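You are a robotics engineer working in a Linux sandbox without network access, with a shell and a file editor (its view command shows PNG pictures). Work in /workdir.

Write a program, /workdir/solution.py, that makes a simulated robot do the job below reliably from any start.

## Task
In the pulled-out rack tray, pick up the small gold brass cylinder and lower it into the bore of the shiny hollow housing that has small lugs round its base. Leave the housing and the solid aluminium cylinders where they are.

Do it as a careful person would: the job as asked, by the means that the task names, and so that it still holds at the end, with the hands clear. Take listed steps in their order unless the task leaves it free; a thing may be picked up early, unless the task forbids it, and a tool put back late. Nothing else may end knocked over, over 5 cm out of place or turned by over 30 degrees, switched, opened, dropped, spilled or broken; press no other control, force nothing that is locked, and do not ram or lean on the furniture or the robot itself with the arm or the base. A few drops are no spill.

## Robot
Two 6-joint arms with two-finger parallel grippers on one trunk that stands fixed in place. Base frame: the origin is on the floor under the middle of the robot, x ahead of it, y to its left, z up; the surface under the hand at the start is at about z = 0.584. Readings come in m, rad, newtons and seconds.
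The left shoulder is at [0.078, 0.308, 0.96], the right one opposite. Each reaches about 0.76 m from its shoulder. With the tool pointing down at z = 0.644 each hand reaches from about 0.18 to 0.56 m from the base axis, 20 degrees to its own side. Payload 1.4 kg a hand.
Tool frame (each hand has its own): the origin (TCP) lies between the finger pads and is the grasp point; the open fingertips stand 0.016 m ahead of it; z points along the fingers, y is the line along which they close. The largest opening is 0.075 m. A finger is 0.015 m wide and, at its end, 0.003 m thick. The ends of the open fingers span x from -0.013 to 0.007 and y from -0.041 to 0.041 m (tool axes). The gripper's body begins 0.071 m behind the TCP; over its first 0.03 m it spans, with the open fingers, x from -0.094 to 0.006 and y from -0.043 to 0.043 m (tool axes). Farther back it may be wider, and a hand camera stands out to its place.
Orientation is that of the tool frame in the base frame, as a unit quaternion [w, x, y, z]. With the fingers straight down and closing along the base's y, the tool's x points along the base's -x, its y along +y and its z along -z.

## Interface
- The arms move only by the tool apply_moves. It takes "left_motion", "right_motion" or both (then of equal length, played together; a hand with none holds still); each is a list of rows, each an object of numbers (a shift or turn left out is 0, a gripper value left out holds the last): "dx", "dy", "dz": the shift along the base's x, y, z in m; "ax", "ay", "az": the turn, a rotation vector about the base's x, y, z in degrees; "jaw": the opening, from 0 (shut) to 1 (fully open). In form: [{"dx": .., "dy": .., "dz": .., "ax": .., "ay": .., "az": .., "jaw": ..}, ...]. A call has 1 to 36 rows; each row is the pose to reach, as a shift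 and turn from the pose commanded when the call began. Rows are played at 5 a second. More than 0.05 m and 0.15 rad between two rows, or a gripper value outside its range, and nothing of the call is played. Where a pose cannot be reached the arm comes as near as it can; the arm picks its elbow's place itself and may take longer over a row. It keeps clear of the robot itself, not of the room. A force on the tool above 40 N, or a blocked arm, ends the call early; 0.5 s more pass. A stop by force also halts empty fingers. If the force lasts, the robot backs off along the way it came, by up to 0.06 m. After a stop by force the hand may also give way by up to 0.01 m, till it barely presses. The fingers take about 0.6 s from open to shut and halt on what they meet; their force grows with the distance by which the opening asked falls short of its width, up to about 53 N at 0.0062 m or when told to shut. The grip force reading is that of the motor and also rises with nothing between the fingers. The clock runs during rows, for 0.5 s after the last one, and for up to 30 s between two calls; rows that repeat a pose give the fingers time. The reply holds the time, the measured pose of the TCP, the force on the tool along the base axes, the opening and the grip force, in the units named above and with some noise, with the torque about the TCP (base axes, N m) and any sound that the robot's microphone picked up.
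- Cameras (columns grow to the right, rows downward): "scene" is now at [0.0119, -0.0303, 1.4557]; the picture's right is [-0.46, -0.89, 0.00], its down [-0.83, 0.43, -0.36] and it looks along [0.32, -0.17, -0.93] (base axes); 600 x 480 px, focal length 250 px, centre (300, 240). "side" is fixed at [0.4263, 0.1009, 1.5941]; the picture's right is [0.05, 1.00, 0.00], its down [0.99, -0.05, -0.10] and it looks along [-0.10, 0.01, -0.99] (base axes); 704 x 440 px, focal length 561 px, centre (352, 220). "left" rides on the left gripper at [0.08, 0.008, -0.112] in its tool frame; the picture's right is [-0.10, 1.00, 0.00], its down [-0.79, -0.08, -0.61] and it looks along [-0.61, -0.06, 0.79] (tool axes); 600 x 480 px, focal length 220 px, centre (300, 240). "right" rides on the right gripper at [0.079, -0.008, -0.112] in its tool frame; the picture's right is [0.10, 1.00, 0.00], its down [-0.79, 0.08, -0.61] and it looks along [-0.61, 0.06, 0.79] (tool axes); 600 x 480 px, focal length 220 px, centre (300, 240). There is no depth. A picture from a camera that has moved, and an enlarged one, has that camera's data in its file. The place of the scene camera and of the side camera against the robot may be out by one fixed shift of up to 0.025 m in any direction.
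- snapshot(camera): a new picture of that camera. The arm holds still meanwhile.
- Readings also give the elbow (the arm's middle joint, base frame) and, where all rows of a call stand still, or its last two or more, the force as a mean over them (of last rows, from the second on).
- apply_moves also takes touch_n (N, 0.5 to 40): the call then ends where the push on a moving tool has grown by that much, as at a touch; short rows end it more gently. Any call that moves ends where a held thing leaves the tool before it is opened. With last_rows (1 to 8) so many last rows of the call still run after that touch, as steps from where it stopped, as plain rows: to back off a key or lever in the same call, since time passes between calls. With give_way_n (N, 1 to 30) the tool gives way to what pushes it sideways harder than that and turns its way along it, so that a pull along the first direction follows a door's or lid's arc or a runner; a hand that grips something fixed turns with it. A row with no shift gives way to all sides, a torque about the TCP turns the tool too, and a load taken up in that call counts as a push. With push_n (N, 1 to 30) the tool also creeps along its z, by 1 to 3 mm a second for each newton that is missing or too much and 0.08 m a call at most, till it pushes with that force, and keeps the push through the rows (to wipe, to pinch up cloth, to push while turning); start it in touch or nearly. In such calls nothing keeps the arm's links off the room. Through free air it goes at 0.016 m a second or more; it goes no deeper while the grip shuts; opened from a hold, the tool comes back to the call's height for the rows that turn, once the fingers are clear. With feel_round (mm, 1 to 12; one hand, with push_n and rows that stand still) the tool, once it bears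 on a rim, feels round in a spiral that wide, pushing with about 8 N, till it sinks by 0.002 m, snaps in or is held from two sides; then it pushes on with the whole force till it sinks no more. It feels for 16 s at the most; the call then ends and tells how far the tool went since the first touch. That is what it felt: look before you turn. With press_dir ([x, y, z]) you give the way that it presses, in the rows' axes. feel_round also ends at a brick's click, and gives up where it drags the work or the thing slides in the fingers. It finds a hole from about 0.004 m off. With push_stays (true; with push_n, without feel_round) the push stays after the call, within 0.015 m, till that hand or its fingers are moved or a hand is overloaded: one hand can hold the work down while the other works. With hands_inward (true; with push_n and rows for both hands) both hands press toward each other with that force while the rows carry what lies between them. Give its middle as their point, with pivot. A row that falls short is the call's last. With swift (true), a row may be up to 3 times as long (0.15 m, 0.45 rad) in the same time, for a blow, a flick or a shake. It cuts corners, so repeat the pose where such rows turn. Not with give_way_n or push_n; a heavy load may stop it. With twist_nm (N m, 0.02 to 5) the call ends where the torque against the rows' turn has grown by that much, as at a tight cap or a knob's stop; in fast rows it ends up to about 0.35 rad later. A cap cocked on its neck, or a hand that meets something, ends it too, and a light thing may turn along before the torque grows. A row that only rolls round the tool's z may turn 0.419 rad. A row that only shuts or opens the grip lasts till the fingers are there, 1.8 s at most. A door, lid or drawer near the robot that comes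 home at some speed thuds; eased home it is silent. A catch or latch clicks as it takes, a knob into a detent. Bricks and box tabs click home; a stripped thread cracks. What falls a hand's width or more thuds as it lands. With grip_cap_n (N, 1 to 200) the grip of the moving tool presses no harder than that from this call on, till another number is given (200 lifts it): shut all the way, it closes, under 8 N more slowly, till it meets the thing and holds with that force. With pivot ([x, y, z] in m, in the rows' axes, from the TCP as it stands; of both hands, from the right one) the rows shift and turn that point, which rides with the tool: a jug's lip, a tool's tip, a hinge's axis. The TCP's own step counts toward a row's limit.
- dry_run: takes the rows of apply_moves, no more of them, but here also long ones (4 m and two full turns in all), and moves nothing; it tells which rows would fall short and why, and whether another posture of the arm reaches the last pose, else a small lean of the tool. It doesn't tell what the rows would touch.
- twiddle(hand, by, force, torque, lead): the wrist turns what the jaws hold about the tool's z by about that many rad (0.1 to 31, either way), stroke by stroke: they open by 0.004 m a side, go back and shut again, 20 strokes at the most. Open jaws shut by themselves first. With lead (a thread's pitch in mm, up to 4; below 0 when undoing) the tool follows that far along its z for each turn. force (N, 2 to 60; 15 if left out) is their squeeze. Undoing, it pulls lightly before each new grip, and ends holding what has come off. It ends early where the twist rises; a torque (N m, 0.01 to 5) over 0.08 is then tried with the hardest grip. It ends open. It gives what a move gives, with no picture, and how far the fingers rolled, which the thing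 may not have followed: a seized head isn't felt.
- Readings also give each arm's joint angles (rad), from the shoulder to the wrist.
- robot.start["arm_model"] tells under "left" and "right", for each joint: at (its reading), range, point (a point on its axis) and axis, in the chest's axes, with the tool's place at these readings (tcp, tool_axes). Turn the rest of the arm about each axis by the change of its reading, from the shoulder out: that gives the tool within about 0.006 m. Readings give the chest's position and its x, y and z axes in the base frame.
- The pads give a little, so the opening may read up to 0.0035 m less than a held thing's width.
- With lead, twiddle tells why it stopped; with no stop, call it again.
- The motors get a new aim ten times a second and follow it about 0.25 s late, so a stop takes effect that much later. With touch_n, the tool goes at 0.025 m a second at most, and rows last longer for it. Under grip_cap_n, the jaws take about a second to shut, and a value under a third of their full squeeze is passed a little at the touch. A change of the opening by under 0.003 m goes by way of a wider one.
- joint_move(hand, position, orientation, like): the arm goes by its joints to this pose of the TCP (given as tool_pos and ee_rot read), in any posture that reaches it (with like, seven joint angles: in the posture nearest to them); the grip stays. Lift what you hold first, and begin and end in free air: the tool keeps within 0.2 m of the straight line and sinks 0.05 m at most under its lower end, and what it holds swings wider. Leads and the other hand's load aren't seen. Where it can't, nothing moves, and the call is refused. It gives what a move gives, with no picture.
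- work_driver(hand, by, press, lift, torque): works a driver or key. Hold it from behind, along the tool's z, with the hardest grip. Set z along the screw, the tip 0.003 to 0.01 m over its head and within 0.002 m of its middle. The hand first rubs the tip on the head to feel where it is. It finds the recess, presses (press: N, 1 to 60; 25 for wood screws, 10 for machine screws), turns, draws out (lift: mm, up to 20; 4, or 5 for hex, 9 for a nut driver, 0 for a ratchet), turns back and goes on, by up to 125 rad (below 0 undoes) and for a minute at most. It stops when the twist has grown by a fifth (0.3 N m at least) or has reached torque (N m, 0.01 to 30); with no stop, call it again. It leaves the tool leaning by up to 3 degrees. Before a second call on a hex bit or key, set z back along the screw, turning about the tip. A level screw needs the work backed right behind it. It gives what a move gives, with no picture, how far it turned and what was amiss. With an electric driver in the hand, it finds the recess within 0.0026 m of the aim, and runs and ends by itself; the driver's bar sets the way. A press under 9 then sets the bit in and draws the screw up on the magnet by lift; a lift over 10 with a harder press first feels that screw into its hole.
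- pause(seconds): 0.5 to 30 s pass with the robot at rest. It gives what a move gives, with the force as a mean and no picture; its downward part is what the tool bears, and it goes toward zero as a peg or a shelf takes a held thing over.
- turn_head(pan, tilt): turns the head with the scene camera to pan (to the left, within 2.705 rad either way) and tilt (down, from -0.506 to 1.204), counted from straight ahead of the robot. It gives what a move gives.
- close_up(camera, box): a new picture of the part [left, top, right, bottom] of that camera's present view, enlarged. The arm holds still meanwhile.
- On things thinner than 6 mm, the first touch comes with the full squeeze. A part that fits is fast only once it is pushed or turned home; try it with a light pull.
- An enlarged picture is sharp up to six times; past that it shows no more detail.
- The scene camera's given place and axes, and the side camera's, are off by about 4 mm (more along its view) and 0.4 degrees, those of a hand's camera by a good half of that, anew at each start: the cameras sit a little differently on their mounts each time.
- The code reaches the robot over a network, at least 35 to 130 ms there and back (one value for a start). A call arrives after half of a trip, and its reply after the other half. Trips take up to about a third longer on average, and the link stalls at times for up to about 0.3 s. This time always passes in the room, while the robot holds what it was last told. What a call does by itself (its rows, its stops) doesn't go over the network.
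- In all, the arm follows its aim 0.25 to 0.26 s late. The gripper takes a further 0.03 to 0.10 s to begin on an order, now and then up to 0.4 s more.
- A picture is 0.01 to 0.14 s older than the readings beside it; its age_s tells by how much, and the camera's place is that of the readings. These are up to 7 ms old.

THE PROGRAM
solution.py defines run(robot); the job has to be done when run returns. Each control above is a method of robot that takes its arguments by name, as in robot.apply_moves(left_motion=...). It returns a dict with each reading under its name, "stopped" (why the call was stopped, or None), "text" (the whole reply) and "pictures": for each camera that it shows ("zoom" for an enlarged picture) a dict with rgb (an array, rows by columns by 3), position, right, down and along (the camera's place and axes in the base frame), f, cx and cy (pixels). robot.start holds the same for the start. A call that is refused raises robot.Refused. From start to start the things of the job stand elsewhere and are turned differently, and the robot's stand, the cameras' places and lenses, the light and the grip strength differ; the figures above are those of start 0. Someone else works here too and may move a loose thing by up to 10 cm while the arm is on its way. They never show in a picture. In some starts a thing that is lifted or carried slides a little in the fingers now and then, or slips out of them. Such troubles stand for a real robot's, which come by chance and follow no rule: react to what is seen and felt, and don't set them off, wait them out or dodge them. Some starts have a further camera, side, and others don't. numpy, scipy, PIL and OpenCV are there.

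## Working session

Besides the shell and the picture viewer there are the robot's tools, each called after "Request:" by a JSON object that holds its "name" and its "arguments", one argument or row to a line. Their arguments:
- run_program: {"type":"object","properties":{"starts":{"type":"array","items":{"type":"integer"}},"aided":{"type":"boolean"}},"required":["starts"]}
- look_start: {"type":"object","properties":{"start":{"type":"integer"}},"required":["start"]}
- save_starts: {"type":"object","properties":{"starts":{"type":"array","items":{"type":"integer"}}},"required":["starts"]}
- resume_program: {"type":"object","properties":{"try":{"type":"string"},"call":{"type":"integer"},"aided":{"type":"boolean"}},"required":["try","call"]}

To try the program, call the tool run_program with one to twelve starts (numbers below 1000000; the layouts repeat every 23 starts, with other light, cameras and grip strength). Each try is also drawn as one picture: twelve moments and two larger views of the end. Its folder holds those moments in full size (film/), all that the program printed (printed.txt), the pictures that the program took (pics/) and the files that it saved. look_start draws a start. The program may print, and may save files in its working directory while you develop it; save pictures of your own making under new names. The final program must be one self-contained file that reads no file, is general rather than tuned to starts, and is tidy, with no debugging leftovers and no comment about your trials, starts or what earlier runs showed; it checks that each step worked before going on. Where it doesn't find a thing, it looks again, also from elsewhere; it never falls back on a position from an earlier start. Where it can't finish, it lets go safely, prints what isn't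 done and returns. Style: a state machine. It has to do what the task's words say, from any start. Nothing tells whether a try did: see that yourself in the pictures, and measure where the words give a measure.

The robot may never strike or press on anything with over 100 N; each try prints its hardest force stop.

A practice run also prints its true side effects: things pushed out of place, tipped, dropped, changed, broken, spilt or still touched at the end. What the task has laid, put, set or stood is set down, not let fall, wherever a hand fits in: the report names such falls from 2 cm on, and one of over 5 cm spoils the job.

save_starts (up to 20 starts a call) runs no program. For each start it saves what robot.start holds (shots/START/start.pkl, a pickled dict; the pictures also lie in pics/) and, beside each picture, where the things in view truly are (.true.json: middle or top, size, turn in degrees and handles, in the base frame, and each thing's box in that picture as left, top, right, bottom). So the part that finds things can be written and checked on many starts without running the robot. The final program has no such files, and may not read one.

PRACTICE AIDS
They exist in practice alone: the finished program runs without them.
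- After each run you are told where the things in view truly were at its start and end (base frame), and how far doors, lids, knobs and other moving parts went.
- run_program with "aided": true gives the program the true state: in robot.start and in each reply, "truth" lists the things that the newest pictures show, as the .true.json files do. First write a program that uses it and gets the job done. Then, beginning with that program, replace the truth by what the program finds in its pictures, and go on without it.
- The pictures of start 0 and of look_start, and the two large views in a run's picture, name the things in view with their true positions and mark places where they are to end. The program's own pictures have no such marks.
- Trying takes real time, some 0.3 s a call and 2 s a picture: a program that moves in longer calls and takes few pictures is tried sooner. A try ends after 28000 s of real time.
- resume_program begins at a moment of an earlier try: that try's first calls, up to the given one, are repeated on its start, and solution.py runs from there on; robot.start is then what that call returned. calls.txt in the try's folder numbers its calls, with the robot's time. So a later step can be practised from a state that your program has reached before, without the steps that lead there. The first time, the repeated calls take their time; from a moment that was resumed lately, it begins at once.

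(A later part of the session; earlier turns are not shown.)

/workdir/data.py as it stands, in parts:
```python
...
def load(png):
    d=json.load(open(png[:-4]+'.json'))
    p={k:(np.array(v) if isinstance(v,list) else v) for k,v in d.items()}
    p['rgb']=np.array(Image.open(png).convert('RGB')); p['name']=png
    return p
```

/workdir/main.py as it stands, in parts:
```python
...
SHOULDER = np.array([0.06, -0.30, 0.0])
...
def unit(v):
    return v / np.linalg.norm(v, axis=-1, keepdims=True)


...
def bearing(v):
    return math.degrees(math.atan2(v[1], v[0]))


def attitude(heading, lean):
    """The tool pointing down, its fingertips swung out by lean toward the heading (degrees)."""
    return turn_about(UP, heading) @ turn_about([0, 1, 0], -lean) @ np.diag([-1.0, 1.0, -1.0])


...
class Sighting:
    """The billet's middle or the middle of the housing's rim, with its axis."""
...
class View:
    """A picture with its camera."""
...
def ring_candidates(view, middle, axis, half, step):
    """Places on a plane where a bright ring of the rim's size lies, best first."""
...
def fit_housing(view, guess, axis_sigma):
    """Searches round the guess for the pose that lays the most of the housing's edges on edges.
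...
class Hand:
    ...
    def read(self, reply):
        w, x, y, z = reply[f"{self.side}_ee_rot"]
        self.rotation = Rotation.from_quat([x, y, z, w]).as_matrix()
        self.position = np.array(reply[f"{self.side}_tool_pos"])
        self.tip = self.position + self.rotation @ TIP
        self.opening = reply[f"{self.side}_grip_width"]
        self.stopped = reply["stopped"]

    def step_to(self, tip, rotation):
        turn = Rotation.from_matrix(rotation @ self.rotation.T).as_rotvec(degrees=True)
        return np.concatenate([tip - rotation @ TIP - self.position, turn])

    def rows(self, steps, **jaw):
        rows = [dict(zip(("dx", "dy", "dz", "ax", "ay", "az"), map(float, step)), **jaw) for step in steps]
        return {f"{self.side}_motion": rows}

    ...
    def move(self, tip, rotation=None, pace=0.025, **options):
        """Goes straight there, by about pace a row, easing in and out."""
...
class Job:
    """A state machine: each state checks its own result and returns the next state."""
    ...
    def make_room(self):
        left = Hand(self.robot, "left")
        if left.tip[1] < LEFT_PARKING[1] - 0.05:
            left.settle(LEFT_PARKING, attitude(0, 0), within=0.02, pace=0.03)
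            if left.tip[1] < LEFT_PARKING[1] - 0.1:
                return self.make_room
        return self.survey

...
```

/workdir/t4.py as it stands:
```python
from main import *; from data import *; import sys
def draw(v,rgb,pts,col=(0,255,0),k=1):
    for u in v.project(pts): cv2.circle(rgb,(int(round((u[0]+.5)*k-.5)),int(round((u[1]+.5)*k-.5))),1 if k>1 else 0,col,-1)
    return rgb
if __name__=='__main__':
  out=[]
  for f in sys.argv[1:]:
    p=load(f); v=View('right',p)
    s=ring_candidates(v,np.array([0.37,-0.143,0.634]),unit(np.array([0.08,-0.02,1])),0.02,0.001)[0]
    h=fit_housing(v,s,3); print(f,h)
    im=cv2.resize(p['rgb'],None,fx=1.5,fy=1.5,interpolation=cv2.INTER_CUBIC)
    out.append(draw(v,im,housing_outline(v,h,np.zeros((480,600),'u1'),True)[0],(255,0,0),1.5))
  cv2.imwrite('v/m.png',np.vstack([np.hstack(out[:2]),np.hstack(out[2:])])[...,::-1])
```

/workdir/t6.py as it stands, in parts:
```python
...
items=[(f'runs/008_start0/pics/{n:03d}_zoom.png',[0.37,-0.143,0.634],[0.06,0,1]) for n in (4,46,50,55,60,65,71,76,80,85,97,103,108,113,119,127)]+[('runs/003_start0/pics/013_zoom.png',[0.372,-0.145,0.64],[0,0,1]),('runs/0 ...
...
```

```bash
cd /workdir && cat > t7.py <<'E'
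from main import *; from data import *; import time
rng=np.random.default_rng(1)
# false positives: fit at wrong places in zoom pictures
import t6
for f,c,ax in t6.items[::3]:
    p=load(f); v=View('right',p)
    s=ring_candidates(v,np.array(c),unit(np.array(ax,float)),0.02,0.001)
    if not s: continue
    out=[]
    for d in ([0.012,0,0],[0,0.012,0],[-0.02,0,0],[0,-0.02,0]):
        h=fit_housing(v,Sighting(s[0].point+d,s[0].axis),4); out.append((round(h.support,2),round(np.linalg.norm(h.point-s[0].point)*1e3,1)))
    print(f,out)
E
python3 t7.py; ls shots/0 shots/0/pics; cat shots/0/pics/*right.true.json | head -c 1500
```

```text
runs/008_start0/pics/004_zoom.png [(0.51, np.float64(13.5)), (0.51, np.float64(13.0)), (0.43, np.float64(23.8)), (0.46, np.float64(21.1))]
runs/008_start0/pics/055_zoom.png [(0.44, np.float64(11.1)), (0.4, np.float64(5.7)), (0.36, np.float64(21.4)), (0.33, np.float64(18.5))]
runs/008_start0/pics/071_zoom.png [(0.54, np.float64(5.5)), (0.39, np.float64(10.0)), (0.36, np.float64(21.4)), (0.33, np.float64(19.4))]
runs/008_start0/pics/085_zoom.png [(0.43, np.float64(7.0)), (0.4, np.float64(6.7)), (0.36, np.float64(18.5)), (0.36, np.float64(16.6))]
runs/008_start0/pics/108_zoom.png [(0.4, np.float64(7.8)), (0.38, np.float64(14.8)), (0.35, np.float64(21.7)), (0.32, np.float64(23.8))]
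runs/008_start0/pics/127_zoom.png [(0.41, np.float64(24.2)), (0.43, np.float64(10.1)), (0.36, np.float64(16.9)), (0.37, np.float64(15.5))]
runs/003_start0/pics/006_zoom.png [(0.51, np.float64(12.3)), (0.48, np.float64(12.0)), (0.49, np.float64(16.2)), (0.49, np.float64(14.0))]
runs/005_start1/pics/023_zoom.png [(0.58, np.float64(6.7)), (0.57, np.float64(9.2)), (0.46, np.float64(14.5)), (0.47, np.float64(22.1))]
shots/0:
pics
start.pkl

shots/0/pics:
000_left.json
000_left.png
000_left.true.json
000_right.json
000_right.png
000_right.true.json
000_scene.json
000_scene.png
000_scene.true.json
000_side.json
000_side.png
000_side.true.json
{"time_s": 0.0, "things": [{"name": "40 x 55 mm brass billet", "centre": [0.553, -0.042, 0.611], "size": [0.04, 0.04, 0.055], "yaw": 65.0, "tilt": 0, "foot_top_z": [0.584, 0.639], "box": [363, 221, 382, 245]}, {"name": "machined housing", "centre": [0.376, -0.139, 0.612], "size": [0.117, 0.103, 0.056], "yaw": 155.0, "tilt": 0, "foot_top_z": [0.584, 0.64], "box": [325, 116, 388, 181]}, {"name": "plywood offcut", "centre": [0.409, -0.618, 0.977], "size": [0.542, 0.204, 0.012], "yaw": 180.0, "tilt": 0, "foot_top_z": [0.971, 0.983]}, {"name": "89 x 160 mm aluminium billet", "centre": [0.504, -0.59, 0.841], "size": [0.089, 0.089, 0.16], "yaw": -160.0, "tilt": 0, "foot_top_z": [0.761, 0.921], "box": [0, 195, 84, 315]}]}
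```

```bash
cd /workdir && cat main.py dev.py > solution.py && python3 -c "import ast;ast.parse(open('solution.py').read())"
```

```text
(no output)
```

Request:
{"name": "run_program", "arguments": {
  "starts": [1,2,3,4],
  "aided": true
}}

```text
start 1: the program ran to its end; ended at 13 s after 54 calls; force stops 0; side effects: none; picture: runs/009_start1/film.png
truly, at the start (base frame, m): 40 x 55 mm brass billet middle [0.427, -0.151, 0.611], turned -98.0 degrees; machined housing middle [0.232, -0.109, 0.612], turned 75.0 degrees; plywood offcut middle [0.409, -0.618, 0.977], turned -180.0 degrees; 89 x 160 mm aluminium billet middle [0.504, -0.59, 0.841], turned -160.0 degrees
truly, at the end (base frame, m): 40 x 55 mm brass billet middle [0.427, -0.151, 0.611], turned -98.0 degrees; machined housing middle [0.232, -0.109, 0.612], turned 75.0 degrees; 120 x 57 mm aluminium disc middle [0.643, -0.054, 0.612], turned -175.0 degrees; plywood offcut middle [0.409, -0.618, 0.977], turned -180.0 degrees; 89 x 160 mm aluminium billet middle [0.504, -0.59, 0.841], turned -160.0 degrees
make_room
survey
  #2 t4.7 d[0.0, 0.0, 0.0] a[0.0, 0.0, 0.0]  -> [314.0, -311.2, 926.7] w0.0749 F[0.6, 0.8, 0.0] 
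    truth [([0.427, -0.151, 0.611], 0), ([0.232, -0.109, 0.612], 0)]
    find_billet right p[421.3, -153.1, 608.0] ax[-1.9, 1.9] sup 0.99
    find_housing right p[224.2, -127.3, 626.8] ax[-1.6, 1.6] sup 0.74
plan
give_up
withdraw
  #54 t12.8 d[84.0, 140.9, -30.7] a[0.2, 0.5, 9.3]  -> [397.7, -171.0, 898.0] w0.0749 F[-5.1, -1.9, -0.7] 
Not done: the brass cylinder is not in the housing's bore, because the arm cannot reach both things.

start 2: the program ran to its end; ended at 61 s after 71 calls; force stops 0; side effects: none; picture: runs/009_start2/film.png
truly, at the start (base frame, m): 40 x 55 mm brass billet middle [0.435, -0.014, 0.611], turned 61.0 degrees; machined housing middle [0.311, -0.079, 0.612], turned -40.0 degrees; 89 x 160 mm aluminium billet middle [0.504, -0.59, 0.841], turned -160.0 degrees; plywood offcut middle [0.409, -0.618, 0.977], turned 180.0 degrees; 120 x 57 mm aluminium disc middle [0.585, -0.054, 0.612], turned -175.0 degrees
truly, at the end (base frame, m): 40 x 55 mm brass billet middle [0.312, -0.078, 0.624], turned 66.0 degrees; machined housing middle [0.311, -0.079, 0.612], turned -40.0 degrees; 120 x 57 mm aluminium disc middle [0.585, -0.054, 0.612], turned -175.0 degrees; 114 x 57 mm aluminium disc middle [0.685, -0.323, 0.612], turned -23.0 degrees; plywood offcut middle [0.409, -0.618, 0.977], turned 180.0 degrees
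truly, parts that move: upper middle rack drawer slides from 0 (shut) to 527 (open) mm: 527 at the start, 527 to 527 on the way, 527 at the end
a[-0.0, 0.0, -0.0]  -> [305.5, -87.8, 706.7] w0.0399 F[-0.7, 0.9, -6.0] 
    truth [([0.311, -0.081, 0.68], 0), ([0.311, -0.079, 0.612], 0)]
    find_housing right p[305.2, -80.1, 639.6] ax[2.5, -0.3] sup 0.70
    follow_billet right p[307.0, -81.1, 677.9] ax[3.0, 0.6] sup 0.74
    foot-rim [-0.1, -1.2, 10.9] angle 1.0 held [0.7, 2.9, 29.5] [-25.9, 0.9, -96.6]
insert
  #52 t42.2 d[0.0, 0.0, -26.0] a[0.0, 0.0, 0.0] T -> [303.3, -88.7, 686.4] w0.0399 F[-1.4, -1.9, -2.7] 
    truth [([0.309, -0.082, 0.659], 0), ([0.311, -0.079, 0.612], 0)]
    find_housing right p[305.9, -79.5, 639.3] ax[2.3, -0.3] sup 0.67
    follow_billet right p[305.1, -81.9, 657.5] ax[3.1, 0.4] sup 0.77
    foot-rim [-1.9, -2.7, -9.3] angle 1.1 held [0.3, 2.7, 29.6] [-25.5, 0.6, -96.7]
  #56 t44.4 d[1.9, 2.7, -2.0] a[0.0, 0.0, 0.0]  -> [306.2, -85.8, 684.9] w0.0399 F[-2.1, -2.2, -2.4] 
    truth [([0.312, -0.079, 0.658], 0), ([0.311, -0.079, 0.612], 0)]
    find_housing right p[305.2, -79.4, 639.7] ax[2.3, -0.5] sup 0.68
    follow_billet right p[307.3, -79.4, 656.5] ax[2.8, -0.2] sup 0.79
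    foot-rim [1.3, 0.0, -10.6] angle 0.5 held [1.1, 2.9, 29.0] [-24.7, 0.3, -96.9]
  #60 t49.0 d[0.0, 0.0, -53.4] a[0.0, 0.0, 0.0] T -> [306.2, -85.1, 650.6] w0.0399 F[-0.3, -0.1, 0.4] stopped in row 14 (right hand): the force on the tool changed by as much as was asked; the commanded pose now lies on the row's line, as far along as 
    truth [([0.312, -0.079, 0.624], 0), ([0.311, -0.079, 0.612], 0)]
    find_housing right p[306.8, -79.7, 639.1] ax[2.5, -0.1] sup 0.60
    follow_billet right p[309.5, -76.6, 620.0] ax[4.4, -0.7] sup 0.85
    foot-rim [2.6, 3.3, -46.4] angle 2.0 held [-1.4, 3.0, 31.7] [-26.1, -2.4, -96.5]
release
  #64 t51.8 d[0.0, 0.0, 0.0] a[0.0, 0.0, 0.0]  -> [305.8, -84.6, 650.7] w0.0445 F[-0.6, -1.3, 0.2] 
  #65 t53.8 d[0.0, 0.0, 30.0] a[0.0, 0.0, 0.0]  -> [305.8, -85.3, 675.8] w0.0445 F[1.2, 2.5, -2.5] 
verify
  #66 t55.3 d[0.0, 0.0, 0.0] a[0.0, 0.0, 0.0]  -> [305.1, -86.2, 676.4] w0.0748 F[1.7, 1.3, -1.9] 
  #67 t56.9 d[0.0, 0.0, 49.8] a[0.0, 0.0, 0.0]  -> [306.8, -85.8, 727.0] w0.0748 F[1.9, 1.0, -2.8] 
    truth [([0.312, -0.078, 0.624], 0), ([0.311, -0.079, 0.612], 0)]
    find_housing right p[303.9, -80.4, 639.4] ax[2.3, -0.3] sup 0.72
    follow_billet right p[304.8, -79.6, 622.2] ax[2.9, 0.3] sup 0.91
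withdraw
  #71 t60.8 d[91.2, -84.5, 169.0] a[-7.3, 10.2, -32.1]  -> [397.1, -168.9, 899.9] w0.0748 F[-4.6, -1.7, -0.5] 
Done: the brass cylinder stands in the housing's bore.

start 3: the program ran to its end; ended at 59 s after 71 calls; force stops 0; side effects: none; picture: runs/009_start3/film.png
truly, at the start (base frame, m): 40 x 55 mm brass billet middle [0.479, -0.009, 0.611], turned 152.0 degrees; machined housing middle [0.287, -0.122, 0.612], turned 42.0 degrees; plywood offcut middle [0.459, -0.618, 0.977], turned 180.0 degrees; 120 x 57 mm aluminium disc middle [0.597, -0.054, 0.612], turned -175.0 degrees; 89 x 160 mm aluminium billet middle [0.554, -0.59, 0.841], turned -160.0 degrees
truly, at the end (base frame, m): 40 x 55 mm brass billet middle [0.289, -0.12, 0.624], turned 155.0 degrees; machined housing middle [0.288, -0.121, 0.612], turned 42.0 degrees; 120 x 57 mm aluminium disc middle [0.597, -0.054, 0.612], turned -175.0 degrees; 114 x 57 mm aluminium disc middle [0.697, -0.323, 0.612], turned -23.0 degrees; plywood offcut middle [0.459, -0.618, 0.977], turned 180.0 degrees; 89 x 160 mm aluminium billet middle [0.554, -0.59, 0.841], turned -160.0 degrees
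truly, parts that move: upper middle rack drawer slides from 0 (shut) to 527 (open) mm: 527 at the start, 527 to 527 on the way, 527 at the end
0.0]  -> [281.5, -108.7, 711.2] w0.0395 F[1.2, -0.4, -9.2] 
    truth [([0.284, -0.126, 0.678], 3), ([0.287, -0.122, 0.612], 0)]
    find_housing right p[288.5, -98.0, 646.4] ax[-4.7, -4.1] sup 0.68
    follow_billet right p[284.0, -102.7, 681.8] ax[-4.5, -3.5] sup 0.86
    foot-rim [-1.6, -2.4, 8.5] angle 0.7 held [2.4, 3.1, 29.8] [-16.9, 0.6, -98.6]
  #52 t38.8 d[1.6, 2.4, 3.5] a[0.0, 0.0, 0.0]  -> [282.1, -106.9, 714.5] w0.0395 F[0.1, -1.0, -8.6] 
    truth [([0.285, -0.124, 0.681], 2), ([0.287, -0.122, 0.612], 0)]
    find_housing right p[288.8, -97.7, 646.2] ax[-4.8, -4.1] sup 0.69
    follow_billet right p[284.7, -101.2, 685.3] ax[-4.4, -3.4] sup 0.85
    foot-rim [-1.0, -1.0, 12.0] angle 0.8 held [2.4, 2.7, 29.7] [-16.7, 0.8, -98.6]
insert
  #56 t42.3 d[0.0, 0.0, -26.0] a[0.0, 0.0, 0.0] T -> [284.1, -105.2, 695.6] w0.0395 F[-0.7, -0.8, -4.8] 
    truth [([0.287, -0.122, 0.663], 3), ([0.287, -0.122, 0.612], 0)]
    find_housing right p[287.1, -99.2, 645.6] ax[-4.6, -3.7] sup 0.68
    follow_billet right p[286.8, -99.4, 666.0] ax[-4.8, -3.8] sup 0.91
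    foot-rim [1.4, 1.2, -7.2] angle 0.2 held [2.6, 2.7, 30.1] [-16.9, 0.6, -98.6]
  #60 t47.5 d[0.0, 0.0, -56.8] a[0.0, 0.0, 0.0] T -> [283.8, -104.4, 656.4] w0.0395 F[0.5, 0.6, 0.1] stopped in row 16 (right hand): the force on the tool changed by as much as was asked; the commanded pose now lies on the row's line, as far along as 
    truth [([0.288, -0.121, 0.624], 3), ([0.287, -0.122, 0.612], 0)]
    find_housing right p[283.9, -101.3, 644.3] ax[-4.8, -4.0] sup 0.60
    follow_billet right p[286.0, -99.2, 627.7] ax[-5.6, -5.3] sup 0.97
    foot-rim [1.1, 1.6, -44.4] angle 1.6 held [3.2, 2.5, 29.0] [-14.4, -0.5, -99.0]
release
  #64 t50.4 d[0.0, 0.0, 0.0] a[0.0, 0.0, 0.0]  -> [282.5, -105.6, 656.4] w0.0445 F[-0.2, 0.0, 0.9] 
  #65 t52.3 d[0.0, 0.0, 30.0] a[0.0, 0.0, 0.0]  -> [283.7, -104.4, 683.2] w0.0445 F[1.6, 1.3, -2.3] 
verify
  #66 t53.9 d[0.0, 0.0, 0.0] a[0.0, 0.0, 0.0]  -> [282.4, -105.5, 682.9] w0.075 F[0.7, 1.3, -3.1] 
  #67 t55.3 d[0.0, 0.0, 43.0] a[0.0, 0.0, 0.0]  -> [282.8, -104.6, 726.7] w0.075 F[1.9, 0.2, -2.9] 
    truth [([0.289, -0.12, 0.624], 0), ([0.288, -0.121, 0.612], 0)]
    find_housing right p[290.3, -96.5, 645.9] ax[-4.7, -3.8] sup 0.70
    follow_billet right p[293.2, -93.2, 629.0] ax[-4.4, -3.6] sup 1.00
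withdraw
  #71 t59.2 d[115.2, -65.7, 169.3] a[-7.0, 14.3, -27.3]  -> [396.4, -167.2, 899.3] w0.075 F[-4.2, -1.3, -0.8] 
Done: the brass cylinder stands in the housing's bore.

start 4: the program ran to its end; ended at 58 s after 66 calls; force stops 0; side effects: none; picture: runs/009_start4/film.png
truly, at the start (base frame, m): 40 x 55 mm brass billet middle [0.586, -0.281, 0.611], turned 78.0 degrees; machined housing middle [0.339, -0.178, 0.612], turned 150.0 degrees; plywood offcut middle [0.409, -0.618, 0.977], turned -180.0 degrees; 89 x 160 mm aluminium billet middle [0.504, -0.59, 0.841], turned -160.0 degrees
truly, at the end (base frame, m): 40 x 55 mm brass billet middle [0.34, -0.176, 0.624], turned 98.0 degrees; machined housing middle [0.339, -0.178, 0.612], turned 150.0 degrees; 120 x 57 mm aluminium disc middle [0.7, -0.128, 0.612], turned -175.0 degrees; plywood offcut middle [0.409, -0.618, 0.977], turned -180.0 degrees; 89 x 160 mm aluminium billet middle [0.504, -0.59, 0.841], turned -160.0 degrees
truly, parts that move: upper middle rack drawer slides from 0 (shut) to 527 (open) mm: 527 at the start, 527 to 527 on the way, 527 at the end; upper middle drawer runner slides from 0 (shut) to 266 (open) mm: 263.5 at the start, 263.5 to 263.5 on the way, 263.5 at the end
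, 0.612], 0)]
    find_housing right p[346.4, -176.3, 639.9] ax[-1.4, 0.5] sup 0.72
    follow_billet right p[340.1, -187.1, 732.9] ax[-1.3, -0.5] sup 0.97
    foot-rim [-4.2, -11.1, 65.5] angle 1.0 held [5.4, -1.3, 30.5] [-34.7, 0.4, -93.8]
  #46 t37.5 d[4.2, 11.1, -53.5] a[0.0, 0.0, 0.0]  -> [337.6, -178.8, 714.3] w0.0395 F[-2.2, -1.2, -3.7] 
  #47 t38.5 d[0.5, 1.4, -4.6] a[-0.1, 0.6, -0.1]  -> [339.0, -175.9, 709.7] w0.0395 F[-1.0, -2.2, -3.9] 
    truth [([0.34, -0.178, 0.68], 2), ([0.339, -0.178, 0.612], 0)]
    find_housing right p[345.6, -175.6, 640.2] ax[-1.3, 0.5] sup 0.68
    follow_billet right p[345.6, -174.4, 679.8] ax[-1.8, -0.6] sup 0.89
    foot-rim [1.1, 1.3, 12.2] angle 1.3 held [5.1, -1.3, 30.1] [-34.6, 0.2, -93.8]
insert
  #51 t41.6 d[0.0, 0.0, -26.0] a[0.0, 0.0, 0.0] T -> [338.3, -176.0, 684.0] w0.0395 F[-1.1, -0.8, -2.6] 
    truth [([0.339, -0.178, 0.655], 2), ([0.339, -0.178, 0.612], 0)]
    find_housing right p[345.3, -175.3, 639.9] ax[-1.5, 0.4] sup 0.67
    follow_billet right p[345.1, -174.7, 654.1] ax[-1.6, -0.6] sup 0.93
    foot-rim [0.2, 1.0, -13.3] angle 1.0 held [4.9, -1.5, 30.3] [-34.6, 0.1, -93.8]
  #55 t46.1 d[0.0, 0.0, -50.7] a[0.0, 0.0, 0.0] T -> [338.3, -175.8, 653.3] w0.0395 F[-0.2, -0.5, 0.2] stopped in row 13 (right hand): the force on the tool changed by as much as was asked; the commanded pose now lies on the row's line, as far along as 
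    truth [([0.34, -0.177, 0.624], 2), ([0.339, -0.178, 0.612], 0)]
    find_housing right p[343.8, -175.2, 639.8] ax[-1.4, 0.5] sup 0.62
    follow_billet right p[345.1, -174.3, 623.1] ax[-2.0, -1.1] sup 0.97
    foot-rim [1.1, 1.7, -44.2] angle 1.7 held [5.1, -1.4, 30.5] [-34.1, -0.3, -94.0]
release
  #59 t49.0 d[0.0, 0.0, 0.0] a[0.0, 0.0, 0.0]  -> [338.1, -176.1, 654.4] w0.0447 F[-1.6, 0.2, 0.6] 
  #60 t50.9 d[0.0, 0.0, 30.0] a[0.0, 0.0, 0.0]  -> [338.8, -176.3, 680.7] w0.0447 F[1.2, 0.8, -2.6] 
verify
  #61 t52.5 d[0.0, 0.0, 0.0] a[0.0, 0.0, 0.0]  -> [337.9, -176.3, 680.7] w0.0746 F[1.6, -0.2, -2.7] 
  #62 t53.9 d[0.0, 0.0, 44.4] a[0.0, 0.0, 0.0]  -> [339.3, -175.7, 726.1] w0.0746 F[1.7, 1.8, -2.0] 
    truth [([0.34, -0.176, 0.624], 0), ([0.339, -0.178, 0.612], 0)]
    find_housing right p[345.7, -176.0, 639.9] ax[-1.2, 0.4] sup 0.70
    follow_billet right p[347.6, -174.2, 623.0] ax[-1.0, 0.5] sup 0.98
withdraw
  #66 t57.8 d[58.7, 5.4, 169.9] a[-6.5, 21.0, -13.6]  -> [395.5, -170.5, 898.5] w0.0746 F[-5.6, -0.9, -1.0] 
Done: the brass cylinder stands in the housing's bore.
```

```bash
cd /workdir && cat > exp5.py <<'E'

def run(robot):
    job = Job(robot); job.make_room()
    h = job.hand
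    h.move(np.array([0.40,-0.17,0.80]), attitude(0,10))
    texts=set()
    for xy in [(0.224,-0.11),(0.20,-0.11),(0.22,-0.04),(0.21,-0.2),(0.21,-0.3)]:
        print(xy, 'radial %.0f'%bearing(np.array([*xy,0])-SHOULDER))
        for lean in (-10,0,8,16,24,32):
            line=''
            for heading in range(-60,181,20):
                R=attitude(heading,lean)
                r=robot.dry_run(**h.rows([h.step_to(np.array([*xy,z]),R) for z in (0.74,0.63)]))['text']
                ok='fall short' not in r
                line+=' %4s'%(str(heading) if ok else '.')
                if not ok and len(texts)<12: texts.add(r[:330])
            print('%4d'%lean,line)
    for t in texts: print(t)
E
cat main.py exp5.py > solution.py
```

```text
(no output)
```

Request:
{"name": "run_program", "arguments": {
  "starts": [1]
}}

```text
start 1: the program ran to its end; ended at 37 s after 392 calls; force stops 0; side effects: none; picture: runs/010_start1/film.png
truly, at the start (base frame, m): 40 x 55 mm brass billet middle [0.427, -0.151, 0.611], turned -98.0 degrees; machined housing middle [0.232, -0.109, 0.612], turned 75.0 degrees; plywood offcut middle [0.409, -0.618, 0.977], turned -180.0 degrees; 89 x 160 mm aluminium billet middle [0.504, -0.59, 0.841], turned -160.0 degrees
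truly, at the end (base frame, m): 40 x 55 mm brass billet middle [0.427, -0.151, 0.611], turned -98.0 degrees; machined housing middle [0.232, -0.109, 0.612], turned 75.0 degrees; 120 x 57 mm aluminium disc middle [0.643, -0.054, 0.612], turned -175.0 degrees; upper middle rack drawer middle [0.7, -0.256, 0.576], slid to 0.527 (shut 0.0, open 0.527); 89 x 160 mm aluminium billet middle [0.504, -0.59, 0.841], turned -160.0 degrees; 114 x 57 mm aluminium disc middle [0.743, -0.323, 0.612], turned -23.0 degrees
truly, parts that move: upper middle rack drawer slides from 0 (shut) to 527 (open) mm: 527 at the start, 527 to 527 on the way, 527 at the end
.    .    .    .
  16     .    .    .    .    .    .    .    .    .    .    .    .    .
  24     .    .    .    .    .    .    .    .    .    .    .    .    .
  32     .    .    .    .    .    .    .    .    .    .    .    .    .
right hand would fall short: row 2 (row 2: the arm would meet the robot's body; short by 0.097 m and 0.0 rad; another posture of the arm reaches the last pose)
right hand would fall short: row 1, 2 (row 1: the arm would meet the robot's body; short by 0.058 m and 0.96 rad; no clear posture reaches the last pose from here)
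right hand would fall short: row 1, 2 (row 1: the arm would meet the robot's body; short by 0.04 m and 0.524 rad; no clear posture reaches the last pose from here; it does with the tool turned by [-0.017, 0.262, -0.035] rad about the base axes)
right hand would fall short: row 1, 2 (row 1: the arm would meet the robot's body; short by 0.009 m and 0.087 rad; another posture of the arm reaches the last pose)
right hand would fall short: row 2 (row 2: the arm would meet the robot's body; short by 0.111 m and 0.017 rad; another posture of the arm reaches the last pose)
right hand would fall short: row 2 (row 2: the arm would meet the robot's body; short by 0.111 m and 0.0 rad; another posture of the arm reaches the last pose)
right hand would fall short: row 1, 2 (row 1: the arm would meet the robot's body; short by 0.051 m and 0.75 rad; no clear posture reaches the last pose from here; it does with the tool turned by [-0.209, 0.471, -0.07] rad about the base axes)
right hand would fall short: row 2 (row 2: the arm would meet the robot's body; short by 0.103 m and 0.0 rad; another posture of the arm reaches the last pose)
right hand would fall short: row 1, 2 (row 1: the arm would meet the robot's body; short by 0.01 m and 0.087 rad; another posture of the arm reaches the last pose)
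right hand would fall short: row 1, 2 (row 1: the arm would meet the robot's body; short by 0.023 m and 0.262 rad; no clear posture reaches the last pose from here; it does with the tool turned by [-0.244, 0.07, 0.0] rad about the base axes)
right hand would fall short: row 2 (row 2: the arm would meet the robot's body; short by 0.09 m and 0.0 rad; another posture of the arm reaches the last pose)
right hand would fall short: row 1, 2 (row 1: the arm would meet the robot's body; short by 0.027 m and 0.297 rad; no clear posture reaches the last pose from here; it does with the tool turned by [-0.244, 0.07, -0.035] rad about the base axes)
```

```bash
cd /workdir && head -40 runs/010_start1/printed.txt; python3 -c "
import pickle
s=pickle.load(open('shots/1/start.pkl','rb'))
import json; print(s['arm_model']['right']); print([k for k in s])"
```

```text
(0.224, -0.11) radial 49
 -10   -60    .    .    .    .   40   60   80    .    .    .    .    .
   0     .    .    .    .    .    .   60   80    .    .    .    .    .
   8     .    .    .    .    .    .    .    .    .    .    .    .    .
  16     .    .    .    .    .    .    .    .    .    .    .    .    .
  24     .    .    .    .    .    .    .    .    .    .    .    .    .
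  32     .    .    .    .    .    .    .    .    .    .    .    .    .
(0.2, -0.11) radial 54
 -10     .    .    .    .    .    .    .    .    .    .    .    .    .
   0     .    .    .    .    .    .    .    .    .    .    .    .    .
   8     .    .    .    .    .    .    .    .    .    .    .    .    .
  16     .    .    .    .    .    .    .    .    .    .    .    .    .
  24     .    .    .    .    .    .    .    .    .    .    .    .    .
  32     .    .    .    .    .    .    .    .    .    .    .    .    .
(0.22, -0.04) radial 58
 -10   -60    .    .    .    .    .   60    .    .    .    .    .    .
   0     .    .    .    .    .    .   60    .    .    .    .    .    .
   8     .    .    .    .    .    .    .    .    .    .    .    .    .
  16     .    .    .    .    .    .    .    .    .    .    .    .    .
  24     .    .    .    .    .    .    .    .    .    .    .    .    .
  32     .    .    .    .    .    .    .    .    .    .    .  160    .
(0.21, -0.2) radial 34
 -10     .    .    .    .    .    .    .    .    .    .    .    .    .
   0     .    .    .    .    .    .    .    .    .    .    .    .    .
   8     .    .    .    .    .    .    .    .    .    .    .    .    .
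  16     .    .    .    .    .    .    .    .    .    .    .    .    .
  24     .    .    .    .    .    .    .    .    .    .    .    .    .
  32     .    .    .    .    .    .    .    .    .    .    .    .    .
(0.21, -0.3) radial 0
 -10     .    .    .    .    .    .    .    .    .    .    .    .    .
   0     .    .    .    .    .    .    .    .    .    .    .    .    .
   8     .    .    .    .    .    .    .    .    .    .    .    .    .
  16     .    .    .    .    .    .    .    .    .    .    .    .    .
  24     .    .    .    .    .    .    .    .    .    .    .    .    .
  32     .    .    .    .    .    .    .    .    .    .    .    .    .
right hand would fall short: row 2 (row 2: the arm would meet the robot's body; short by 0.097 m and 0.0 rad; another posture of the arm reaches the last pose)
right hand would fall short: row 1, 2 (row 1: the arm would meet the robot's body; short by 0.058 m and 0.96 rad; no clear posture reaches the last pose from here)
right hand would fall short: row 1, 2 (row 1: the arm would meet the robot's body; short by 0.04 m and 0.524 rad; no clear posture reaches the last pose from here; it does with the tool turned by [-0.017, 0.262, -0.035] rad about the base axes)
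right hand would fall short: row 1, 2 (row 1: the arm would meet the robot's body; short by 0.009 m and 0.087 rad; another posture of the arm reaches the last pose)
right hand would fall short: row 2 (row 2: the arm would meet the robot's body; short by 0.111 m and 0.017 rad; another posture of the arm reaches the last pose)
{'at': [-0.03403, 0.11606, 0.0, 1.91445, 1.10479, 1.57446, -0.0459], 'range': [[-2.58309, 3.01942], [-1.53589, 2.05949], [0.0, 0.0], [0.03491, 3.05433], [-1.53589, 1.53589], [0.03491, 3.10669], [-2.05949, 2.05949]], 'point': [[0.06, -0.3, -0.0409], [0.08, -0.3007, 0.0], [0.08, -0.3007, 0.0], [0.1105, -0.3017, 0.2622], [0.3566, -0.3101, 0.2073], [0.3965, -0.3114, 0.1335], [0.3573, -0.3102, 0.098]], 'axis': [[0.0, 0.0, 1.0], [0.034, 0.9994, 0.0], [0.0, 0.0, 0.0], [0.034, 0.9994, 0.0], [0.034, 0.9994, 0.0], [-0.9994, 0.034, -0.0062], [0.0061, -0.0038, -1.0]], 'slides': [False, False, False, False, False, False, False], 'tcp': [0.3141, -0.3113, -0.0333], 'tool_axes': [[-0.9999, -0.0119, -0.006], [-0.0118, 0.9999, -0.0039], [0.0061, -0.0038, -1.0]]}
['stopped', 'text', 't', 'left_tool_pos', 'left_ee_rot', 'left_force', 'left_moment', 'left_grip_width', 'left_grip_force', 'left_joint angles', 'left_elbow', 'right_tool_pos', 'right_ee_rot', 'right_force', 'right_moment', 'right_grip_width', 'right_grip_force', 'right_joint angles', 'right_elbow', 'chest position', 'chest axes', 'head pan, tilt', 'pictures', 'arm_model']
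```

View /workdir/runs/010_start1/film.png

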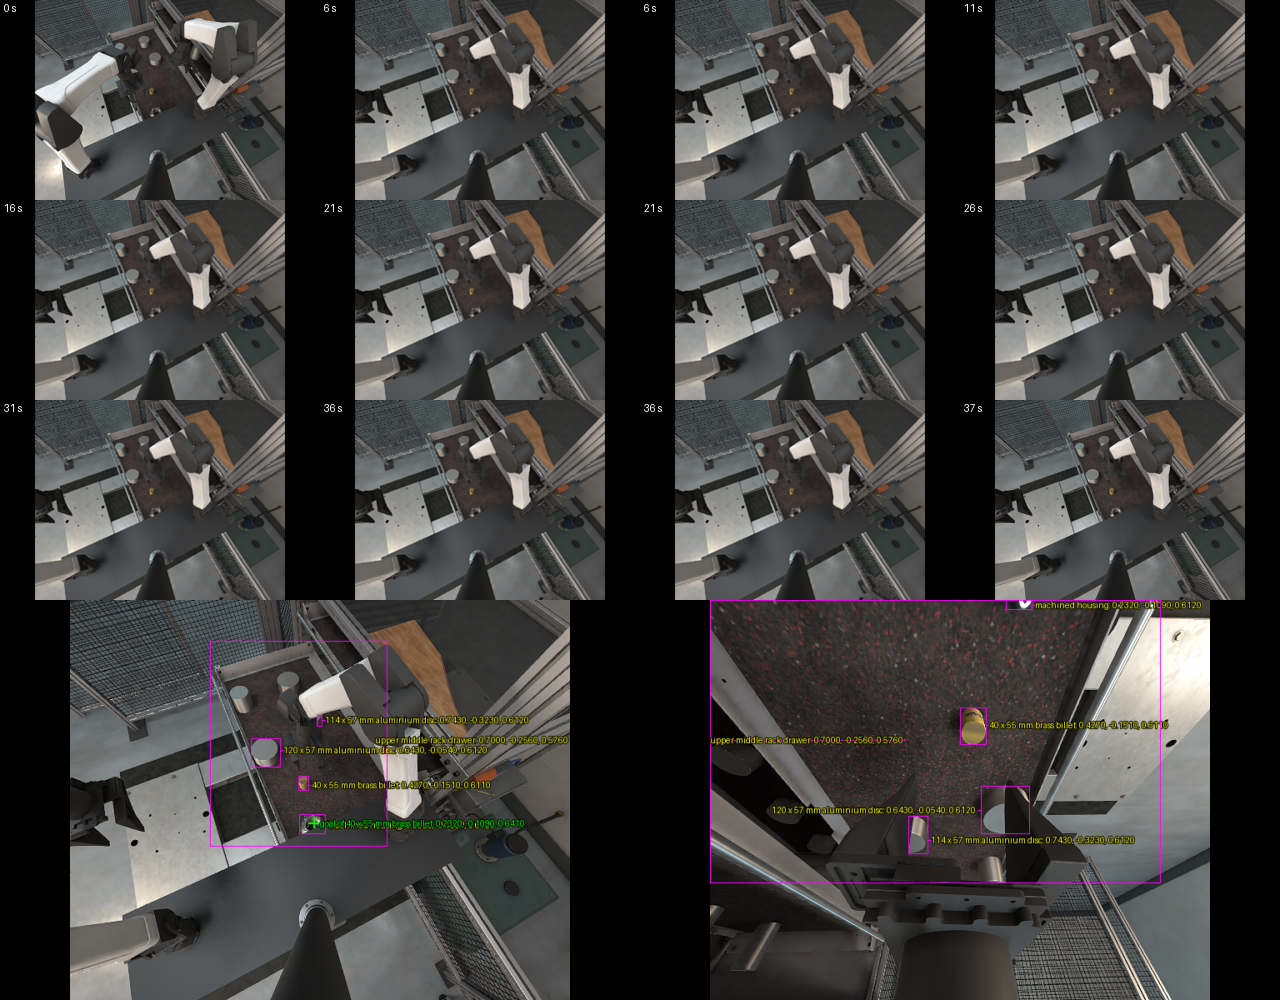

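```bash
cd /workdir && cat > exp5.py <<'E'

import re
def run(robot):
    job = Job(robot); job.make_room()
    h = job.hand
    h.move(np.array([0.40,-0.17,0.80]), attitude(0,10))
    for z in (0.635,0.73):
      for y in (-0.04,-0.11,-0.19,-0.28):
        print('z',z,'y',y)
        print('    ',' '.join('%5d'%hd for hd in range(-80,161,20)))
        for lean in (-20,-10,0,10,20,30):
            line=''
            for heading in range(-80,161,20):
                R=attitude(heading,lean)
                r=robot.dry_run(**h.rows([h.step_to(np.array([x,y,z]),R) for x in (0.34,0.10)]))['text']
                m=re.search(r'row (\d): (.*?); short by ([\d.]+) m',r)
                if not m: line+='   100'
                elif m.group(1)=='1': line+='    .'+('b' if 'body' in m.group(2) else 'j')
                else: line+='%5d'%(100+1000*float(m.group(3)))+('b' if 'body' in m.group(2) else 'j')
            print('%4d'%lean,line)
E
cat main.py exp5.py > solution.py
```

```text
(no output)
```

Request:
{"name": "run_program", "arguments": {
  "starts": [1],
  "aided": true
}}

```text
start 1: the program ran to its end; ended at 56 s after 626 calls; force stops 0; side effects: none; picture: runs/011_start1/film.png
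truly, at the start (base frame, m): 40 x 55 mm brass billet middle [0.427, -0.151, 0.611], turned -98.0 degrees; machined housing middle [0.232, -0.109, 0.612], turned 75.0 degrees; plywood offcut middle [0.409, -0.618, 0.977], turned -180.0 degrees; 89 x 160 mm aluminium billet middle [0.504, -0.59, 0.841], turned -160.0 degrees
truly, at the end (base frame, m): 40 x 55 mm brass billet middle [0.427, -0.151, 0.611], turned -98.0 degrees; machined housing middle [0.232, -0.109, 0.612], turned 75.0 degrees; 120 x 57 mm aluminium disc middle [0.643, -0.054, 0.612], turned -175.0 degrees; upper middle rack drawer middle [0.7, -0.256, 0.576], slid to 0.527 (shut 0.0, open 0.527); 114 x 57 mm aluminium disc middle [0.743, -0.323, 0.612], turned -23.0 degrees; 89 x 160 mm aluminium billet middle [0.504, -0.59, 0.841], turned -160.0 degrees
truly, parts that move: upper middle rack drawer slides from 0 (shut) to 527 (open) mm: 527 at the start, 527 to 527 on the way, 527 at the end
j    .j
  30   201b  227b  263b  285b  295b  290b  272b  240b  203b  185b    .j    .j    .j
z 0.73 y -0.04
       -80   -60   -40   -20     0    20    40    60    80   100   120   140   160
 -20   256j  206b  190b  171b  150b  171b  192b  208b  221b  239b  256b  273b  287b
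 -10   290j  214b  201b  181b  160b  182b  202b  215b  224b  245b  270b  281b  283b
   0   328j  225b  247b  254b  259b  253b  239b  221b  226b  242b  263b  270b  271b
  10     .j  243b  270b  285b  287b  280b  259b  228b  229b  240b  256b  260b  256b
  20     .j  255j  285b  302b  306b  298b  275b  234b  230b  237b  248b  248b    .j
  30     .j  305j  297b  315b  321b  311b  286b  242b  232b  234b  238b  236b    .j
z 0.73 y -0.11
       -80   -60   -40   -20     0    20    40    60    80   100   120   140   160
 -20   221b  206b  190b  171b  150b  171b  192b  208b  221b  239b  257b  273b  287b
 -10   223b  214b  201b  181b  159b  182b  202b  215b  224b  245b  270b  281b  283b
   0   241j  225b  247b  255b  258b  253b  239b  221b  226b  242b  263b  270b  271b
  10   292j  243b  270b  284b  287b  280b  259b  228b  229b  240b  256b  260b    .j
  20   337j  253b  285b  304b  308b  299b  275b  234b  230b  237b  248b  248b    .j
  30     .j  259b  297b  315b  322b  311b  287b  242b  232b  234b  238b  236b    .j
z 0.73 y -0.19
       -80   -60   -40   -20     0    20    40    60    80   100   120   140   160
 -20   221b  206b  190b  171b  150b  171b  192b  208b  221b  239b  257b  273b    .j
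 -10   223b  214b  201b  181b  163b  182b  202b  215b  224b  245b  270b  281b    .j
   0   226b  225b  247b  255b  260b  253b  239b  221b  226b  242b  263b  270b    .j
  10   227b  243b  270b  284b  290b  280b  259b  228b  229b  240b  256b  260b    .j
  20   241j  253b  285b  304b  310b  299b  275b  234b  230b  237b  248b    .j    .j
  30   305j  259b  297b  316b  323b  311b  287b  242b  232b  234b  238b    .j    .j
z 0.73 y -0.28
       -80   -60   -40   -20     0    20    40    60    80   100   120   140   160
 -20   221b  206b  190b  171b  150b  171b  192b  208b  221b  239b  256b  273b    .j
 -10   223b  214b  201b  181b  179b  182b  202b  215b  224b  245b  270b    .j    .j
   0   226b  225b  247b  255b  258b  253b  239b  221b  226b  242b  263b    .j    .j
  10   227b  243b  270b  284b  288b  280b  259b  228b  229b  240b  256b    .j    .j
  20   230b  253b  285b  304b  308b  299b  275b  236b  230b  237b    .j    .j    .j
  30   232b  260b  297b  316b  322b  311b  287b  242b  232b  234b    .j    .j    .j
```

```bash
cd /workdir && cat runs/011_start1/printed.txt
```

```text
z 0.635 y -0.04
       -80   -60   -40   -20     0    20    40    60    80   100   120   140   160
 -20   256j  203b  214b  215b  215b  211b  204b  189b  187b  224b  258b  285b  307b
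 -10   290j  211b  226b  232b  232b  229b  217b  198b  195b  221b  244b  262b  278b
   0   328j  185j  178b  188b  185b  169b  177b  186b  199b  216b  230b  239b  245b
  10     .j  214j  198b  210b  207b  201b  204b  206b  208b  213b  213b  213b  212b
  20     .j  255j  222b  229b  233b  235b  233b  227b  218b  210b  201b  188b    .j
  30     .j  305j  247b  259b  270b  273b  270b  257b  235b  211b  185b  166b    .j
z 0.635 y -0.11
       -80   -60   -40   -20     0    20    40    60    80   100   120   140   160
 -20   199b  203b  214b  215b  213b  211b  204b  189b  185b  224b  258b  284b  309b
 -10   199j  211b  226b  228b  230b  225b  217b  198b  193b  221b  242b  262b  278b
   0   241j  182b  172b  165b  164b  167b  175b  186b  199b  216b  228b  237b  244b
  10   292j  195b  197b  198b  198b  199b  202b  205b  206b  211b  212b  211b    .j
  20   336j  210b  222b  228b  233b  234b  233b  225b  217b  208b  196b  185b    .j
  30     .j  255j  247b  261b  273b  278b  276b  260b  236b  210b  180b  160b    .j
z 0.635 y -0.19
       -80   -60   -40   -20     0    20    40    60    80   100   120   140   160
 -20   193b  203b  214b  215b  213b  211b  204b  189b  182b  221b  257b  287b    .j
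 -10   195b  211b  226b  228b  230b  225b  217b  198b  191b  217b  241b  260b    .j
   0   188b  176b  166b  160b  160b  164b  172b  183b  198b  213b  227b  234b    .j
  10   195b  192b  195b  195b  196b  198b  199b  202b  203b  207b  207b  207b    .j
  20   241j  209b  221b  228b  236b  239b  238b  227b  212b  201b  187b    .j    .j
  30   305j  225b  249b  268b  285b  288b  281b  259b  229b  197b  170b    .j    .j
z 0.635 y -0.28
       -80   -60   -40   -20     0    20    40    60    80   100   120   140   160
 -20   193b  203b  214b  215b  215b  211b  204b  189b  178b  219b  260b  294b    .j
 -10   195b  211b  226b  232b  232b  229b  217b  198b  185b  213b  239b    .j    .j
   0   185b  172b  163b  157b  156b  159b  166b  176b  190b  205b  218b    .j    .j
  10   191b  189b  194b  195b  195b  197b  197b  195b  195b  195b  201b    .j    .j
  20   198b  208b  227b  239b  246b  242b  235b  217b  199b  191b    .j    .j    .j
  30   201b  227b  263b  285b  295b  290b  272b  240b  203b  185b    .j    .j    .j
z 0.73 y -0.04
       -80   -60   -40   -20     0    20    40    60    80   100   120   140   160
 -20   256j  206b  190b  171b  150b  171b  192b  208b  221b  239b  256b  273b  287b
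 -10   290j  214b  201b  181b  160b  182b  202b  215b  224b  245b  270b  281b  283b
   0   328j  225b  247b  254b  259b  253b  239b  221b  226b  242b  263b  270b  271b
  10     .j  243b  270b  285b  287b  280b  259b  228b  229b  240b  256b  260b  256b
  20     .j  255j  285b  302b  306b  298b  275b  234b  230b  237b  248b  248b    .j
  30     .j  305j  297b  315b  321b  311b  286b  242b  232b  234b  238b  236b    .j
z 0.73 y -0.11
       -80   -60   -40   -20     0    20    40    60    80   100   120   140   160
 -20   221b  206b  190b  171b  150b  171b  192b  208b  221b  239b  257b  273b  287b
 -10   223b  214b  201b  181b  159b  182b  202b  215b  224b  245b  270b  281b  283b
   0   241j  225b  247b  255b  258b  253b  239b  221b  226b  242b  263b  270b  271b
  10   292j  243b  270b  284b  287b  280b  259b  228b  229b  240b  256b  260b    .j
  20   337j  253b  285b  304b  308b  299b  275b  234b  230b  237b  248b  248b    .j
  30     .j  259b  297b  315b  322b  311b  287b  242b  232b  234b  238b  236b    .j
z 0.73 y -0.19
       -80   -60   -40   -20     0    20    40    60    80   100   120   140   160
 -20   221b  206b  190b  171b  150b  171b  192b  208b  221b  239b  257b  273b    .j
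 -10   223b  214b  201b  181b  163b  182b  202b  215b  224b  245b  270b  281b    .j
   0   226b  225b  247b  255b  260b  253b  239b  221b  226b  242b  263b  270b    .j
  10   227b  243b  270b  284b  290b  280b  259b  228b  229b  240b  256b  260b    .j
  20   241j  253b  285b  304b  310b  299b  275b  234b  230b  237b  248b    .j    .j
  30   305j  259b  297b  316b  323b  311b  287b  242b  232b  234b  238b    .j    .j
z 0.73 y -0.28
       -80   -60   -40   -20     0    20    40    60    80   100   120   140   160
 -20   221b  206b  190b  171b  150b  171b  192b  208b  221b  239b  256b  273b    .j
 -10   223b  214b  201b  181b  179b  182b  202b  215b  224b  245b  270b    .j    .j
   0   226b  225b  247b  255b  258b  253b  239b  221b  226b  242b  263b    .j    .j
  10   227b  243b  270b  284b  288b  280b  259b  228b  229b  240b  256b    .j    .j
  20   230b  253b  285b  304b  308b  299b  275b  236b  230b  237b    .j    .j    .j
  30   232b  260b  297b  316b  322b  311b  287b  242b  232b  234b    .j    .j    .j
```

```bash
cd /workdir && cat > exp5.py <<'E'

import re, pickle
def run(robot):
    job = Job(robot); job.make_room()
    h = job.hand
    h.move(np.array([0.40,-0.17,0.80]), attitude(0,10))
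    y=-0.13; res={}
    H=list(range(-70,101,10)); L=[-35,-28,-20,-12,-6,0,6,12,20,27,34]
    for z in (0.645,0.675,0.705,0.735):
        for lean in L:
            for heading in H:
                R=attitude(heading,lean)
                r=robot.dry_run(**h.rows([h.step_to(np.array([x,y,z]),R) for x in (0.34,0.14)]))['text']
                m=re.search(r'row (\d): (.*?); short by ([\d.]+) m',r)
                res[z,lean,heading]=140 if not m else 999 if m.group(1)=='1' else 140+1000*float(m.group(3))
    pickle.dump(res,open('reach.pkl','wb'))
    for zs in ((0.645,0.675,0.705,0.735),(0.645,0.675,0.705)):
        print('    ',' '.join('%4d'%hd for hd in H))
        for lean in L:
            print('%4d'%lean,' '.join('%4d'%max(res[z,lean,hd] for z in zs) for hd in H))
E
cat main.py exp5.py > solution.py
```

```text
(no output)
```

Request:
{"name": "run_program", "arguments": {
  "starts": [1],
  "aided": true
}}

```text
start 1: the program ran to its end; ended at 68 s after 794 calls; force stops 0; side effects: none; picture: runs/012_start1/film.png
truly, at the start (base frame, m): 40 x 55 mm brass billet middle [0.427, -0.151, 0.611], turned -98.0 degrees; machined housing middle [0.232, -0.109, 0.612], turned 75.0 degrees; plywood offcut middle [0.409, -0.618, 0.977], turned -180.0 degrees; 89 x 160 mm aluminium billet middle [0.504, -0.59, 0.841], turned -160.0 degrees
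truly, at the end (base frame, m): 40 x 55 mm brass billet middle [0.427, -0.151, 0.611], turned -98.0 degrees; machined housing middle [0.232, -0.109, 0.612], turned 75.0 degrees; 120 x 57 mm aluminium disc middle [0.643, -0.054, 0.612], turned -175.0 degrees; upper middle rack drawer middle [0.7, -0.256, 0.576], slid to 0.527 (shut 0.0, open 0.527); 114 x 57 mm aluminium disc middle [0.743, -0.323, 0.612], turned -23.0 degrees; 89 x 160 mm aluminium billet middle [0.504, -0.59, 0.841], turned -160.0 degrees
truly, parts that move: upper middle rack drawer slides from 0 (shut) to 527 (open) mm: 527 at the start, 527 to 527 on the way, 527 at the end
      -70  -60  -50  -40  -30  -20  -10    0   10   20   30   40   50   60   70   80   90  100
 -35  209  198  188  177  174  172  169  169  169  169  166  176  188  200  209  219  227  234
 -28  211  201  192  194  194  192  191  191  191  189  186  183  192  203  211  221  227  235
 -20  214  205  208  212  213  214  211  212  211  211  207  203  200  207  214  221  226  241
 -12  217  213  223  230  234  233  233  235  233  230  226  220  210  211  218  222  226  243
  -6  219  222  233  242  244  247  247  250  247  244  238  232  220  216  221  223  226  241
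   0  222  229  244  251  257  261  262  264  262  258  251  243  231  220  223  224  226  241
   6  225  235  253  262  270  275  276  279  276  271  262  253  241  224  227  226  226  239
  12  228  244  261  272  281  286  291  294  291  283  273  262  248  228  228  227  226  237
  20  248  251  271  283  293  302  308  309  307  299  285  273  256  234  231  229  226  235
  27  285  256  278  293  304  311  316  317  316  306  295  282  264  240  235  231  226  233
  34  326  261  283  298  310  318  321  323  320  312  301  290  281  267  252  235  226  231
      -70  -60  -50  -40  -30  -20  -10    0   10   20   30   40   50   60   70   80   90  100
 -35  183  180  180  177  174  172  169  169  169  169  166  166  165  165  166  173  198  222
 -28  190  191  192  194  194  192  191  191  191  189  186  183  179  176  176  188  199  221
 -20  196  202  208  212  213  214  211  212  211  211  207  203  195  187  185  193  200  220
 -12  204  213  223  230  234  233  233  235  233  230  226  220  210  198  190  194  203  217
  -6  210  222  233  242  244  247  247  250  247  244  238  232  220  205  192  196  205  221
   0  216  229  244  251  257  261  262  264  262  258  251  243  231  213  198  198  205  221
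   6  220  235  253  262  270  275  276  279  276  271  262  253  241  222  208  216  225  239
  12  224  244  261  272  281  286  289  290  289  283  273  262  248  228  213  218  226  237
  20  248  251  271  283  293  302  306  307  305  299  285  273  256  234  219  222  226  235
  27  285  251  272  287  296  304  310  310  308  300  290  279  261  240  231  223  226  233
  34  326  261  246  261  270  276  279  287  293  295  294  290  281  267  252  235  226  231
```

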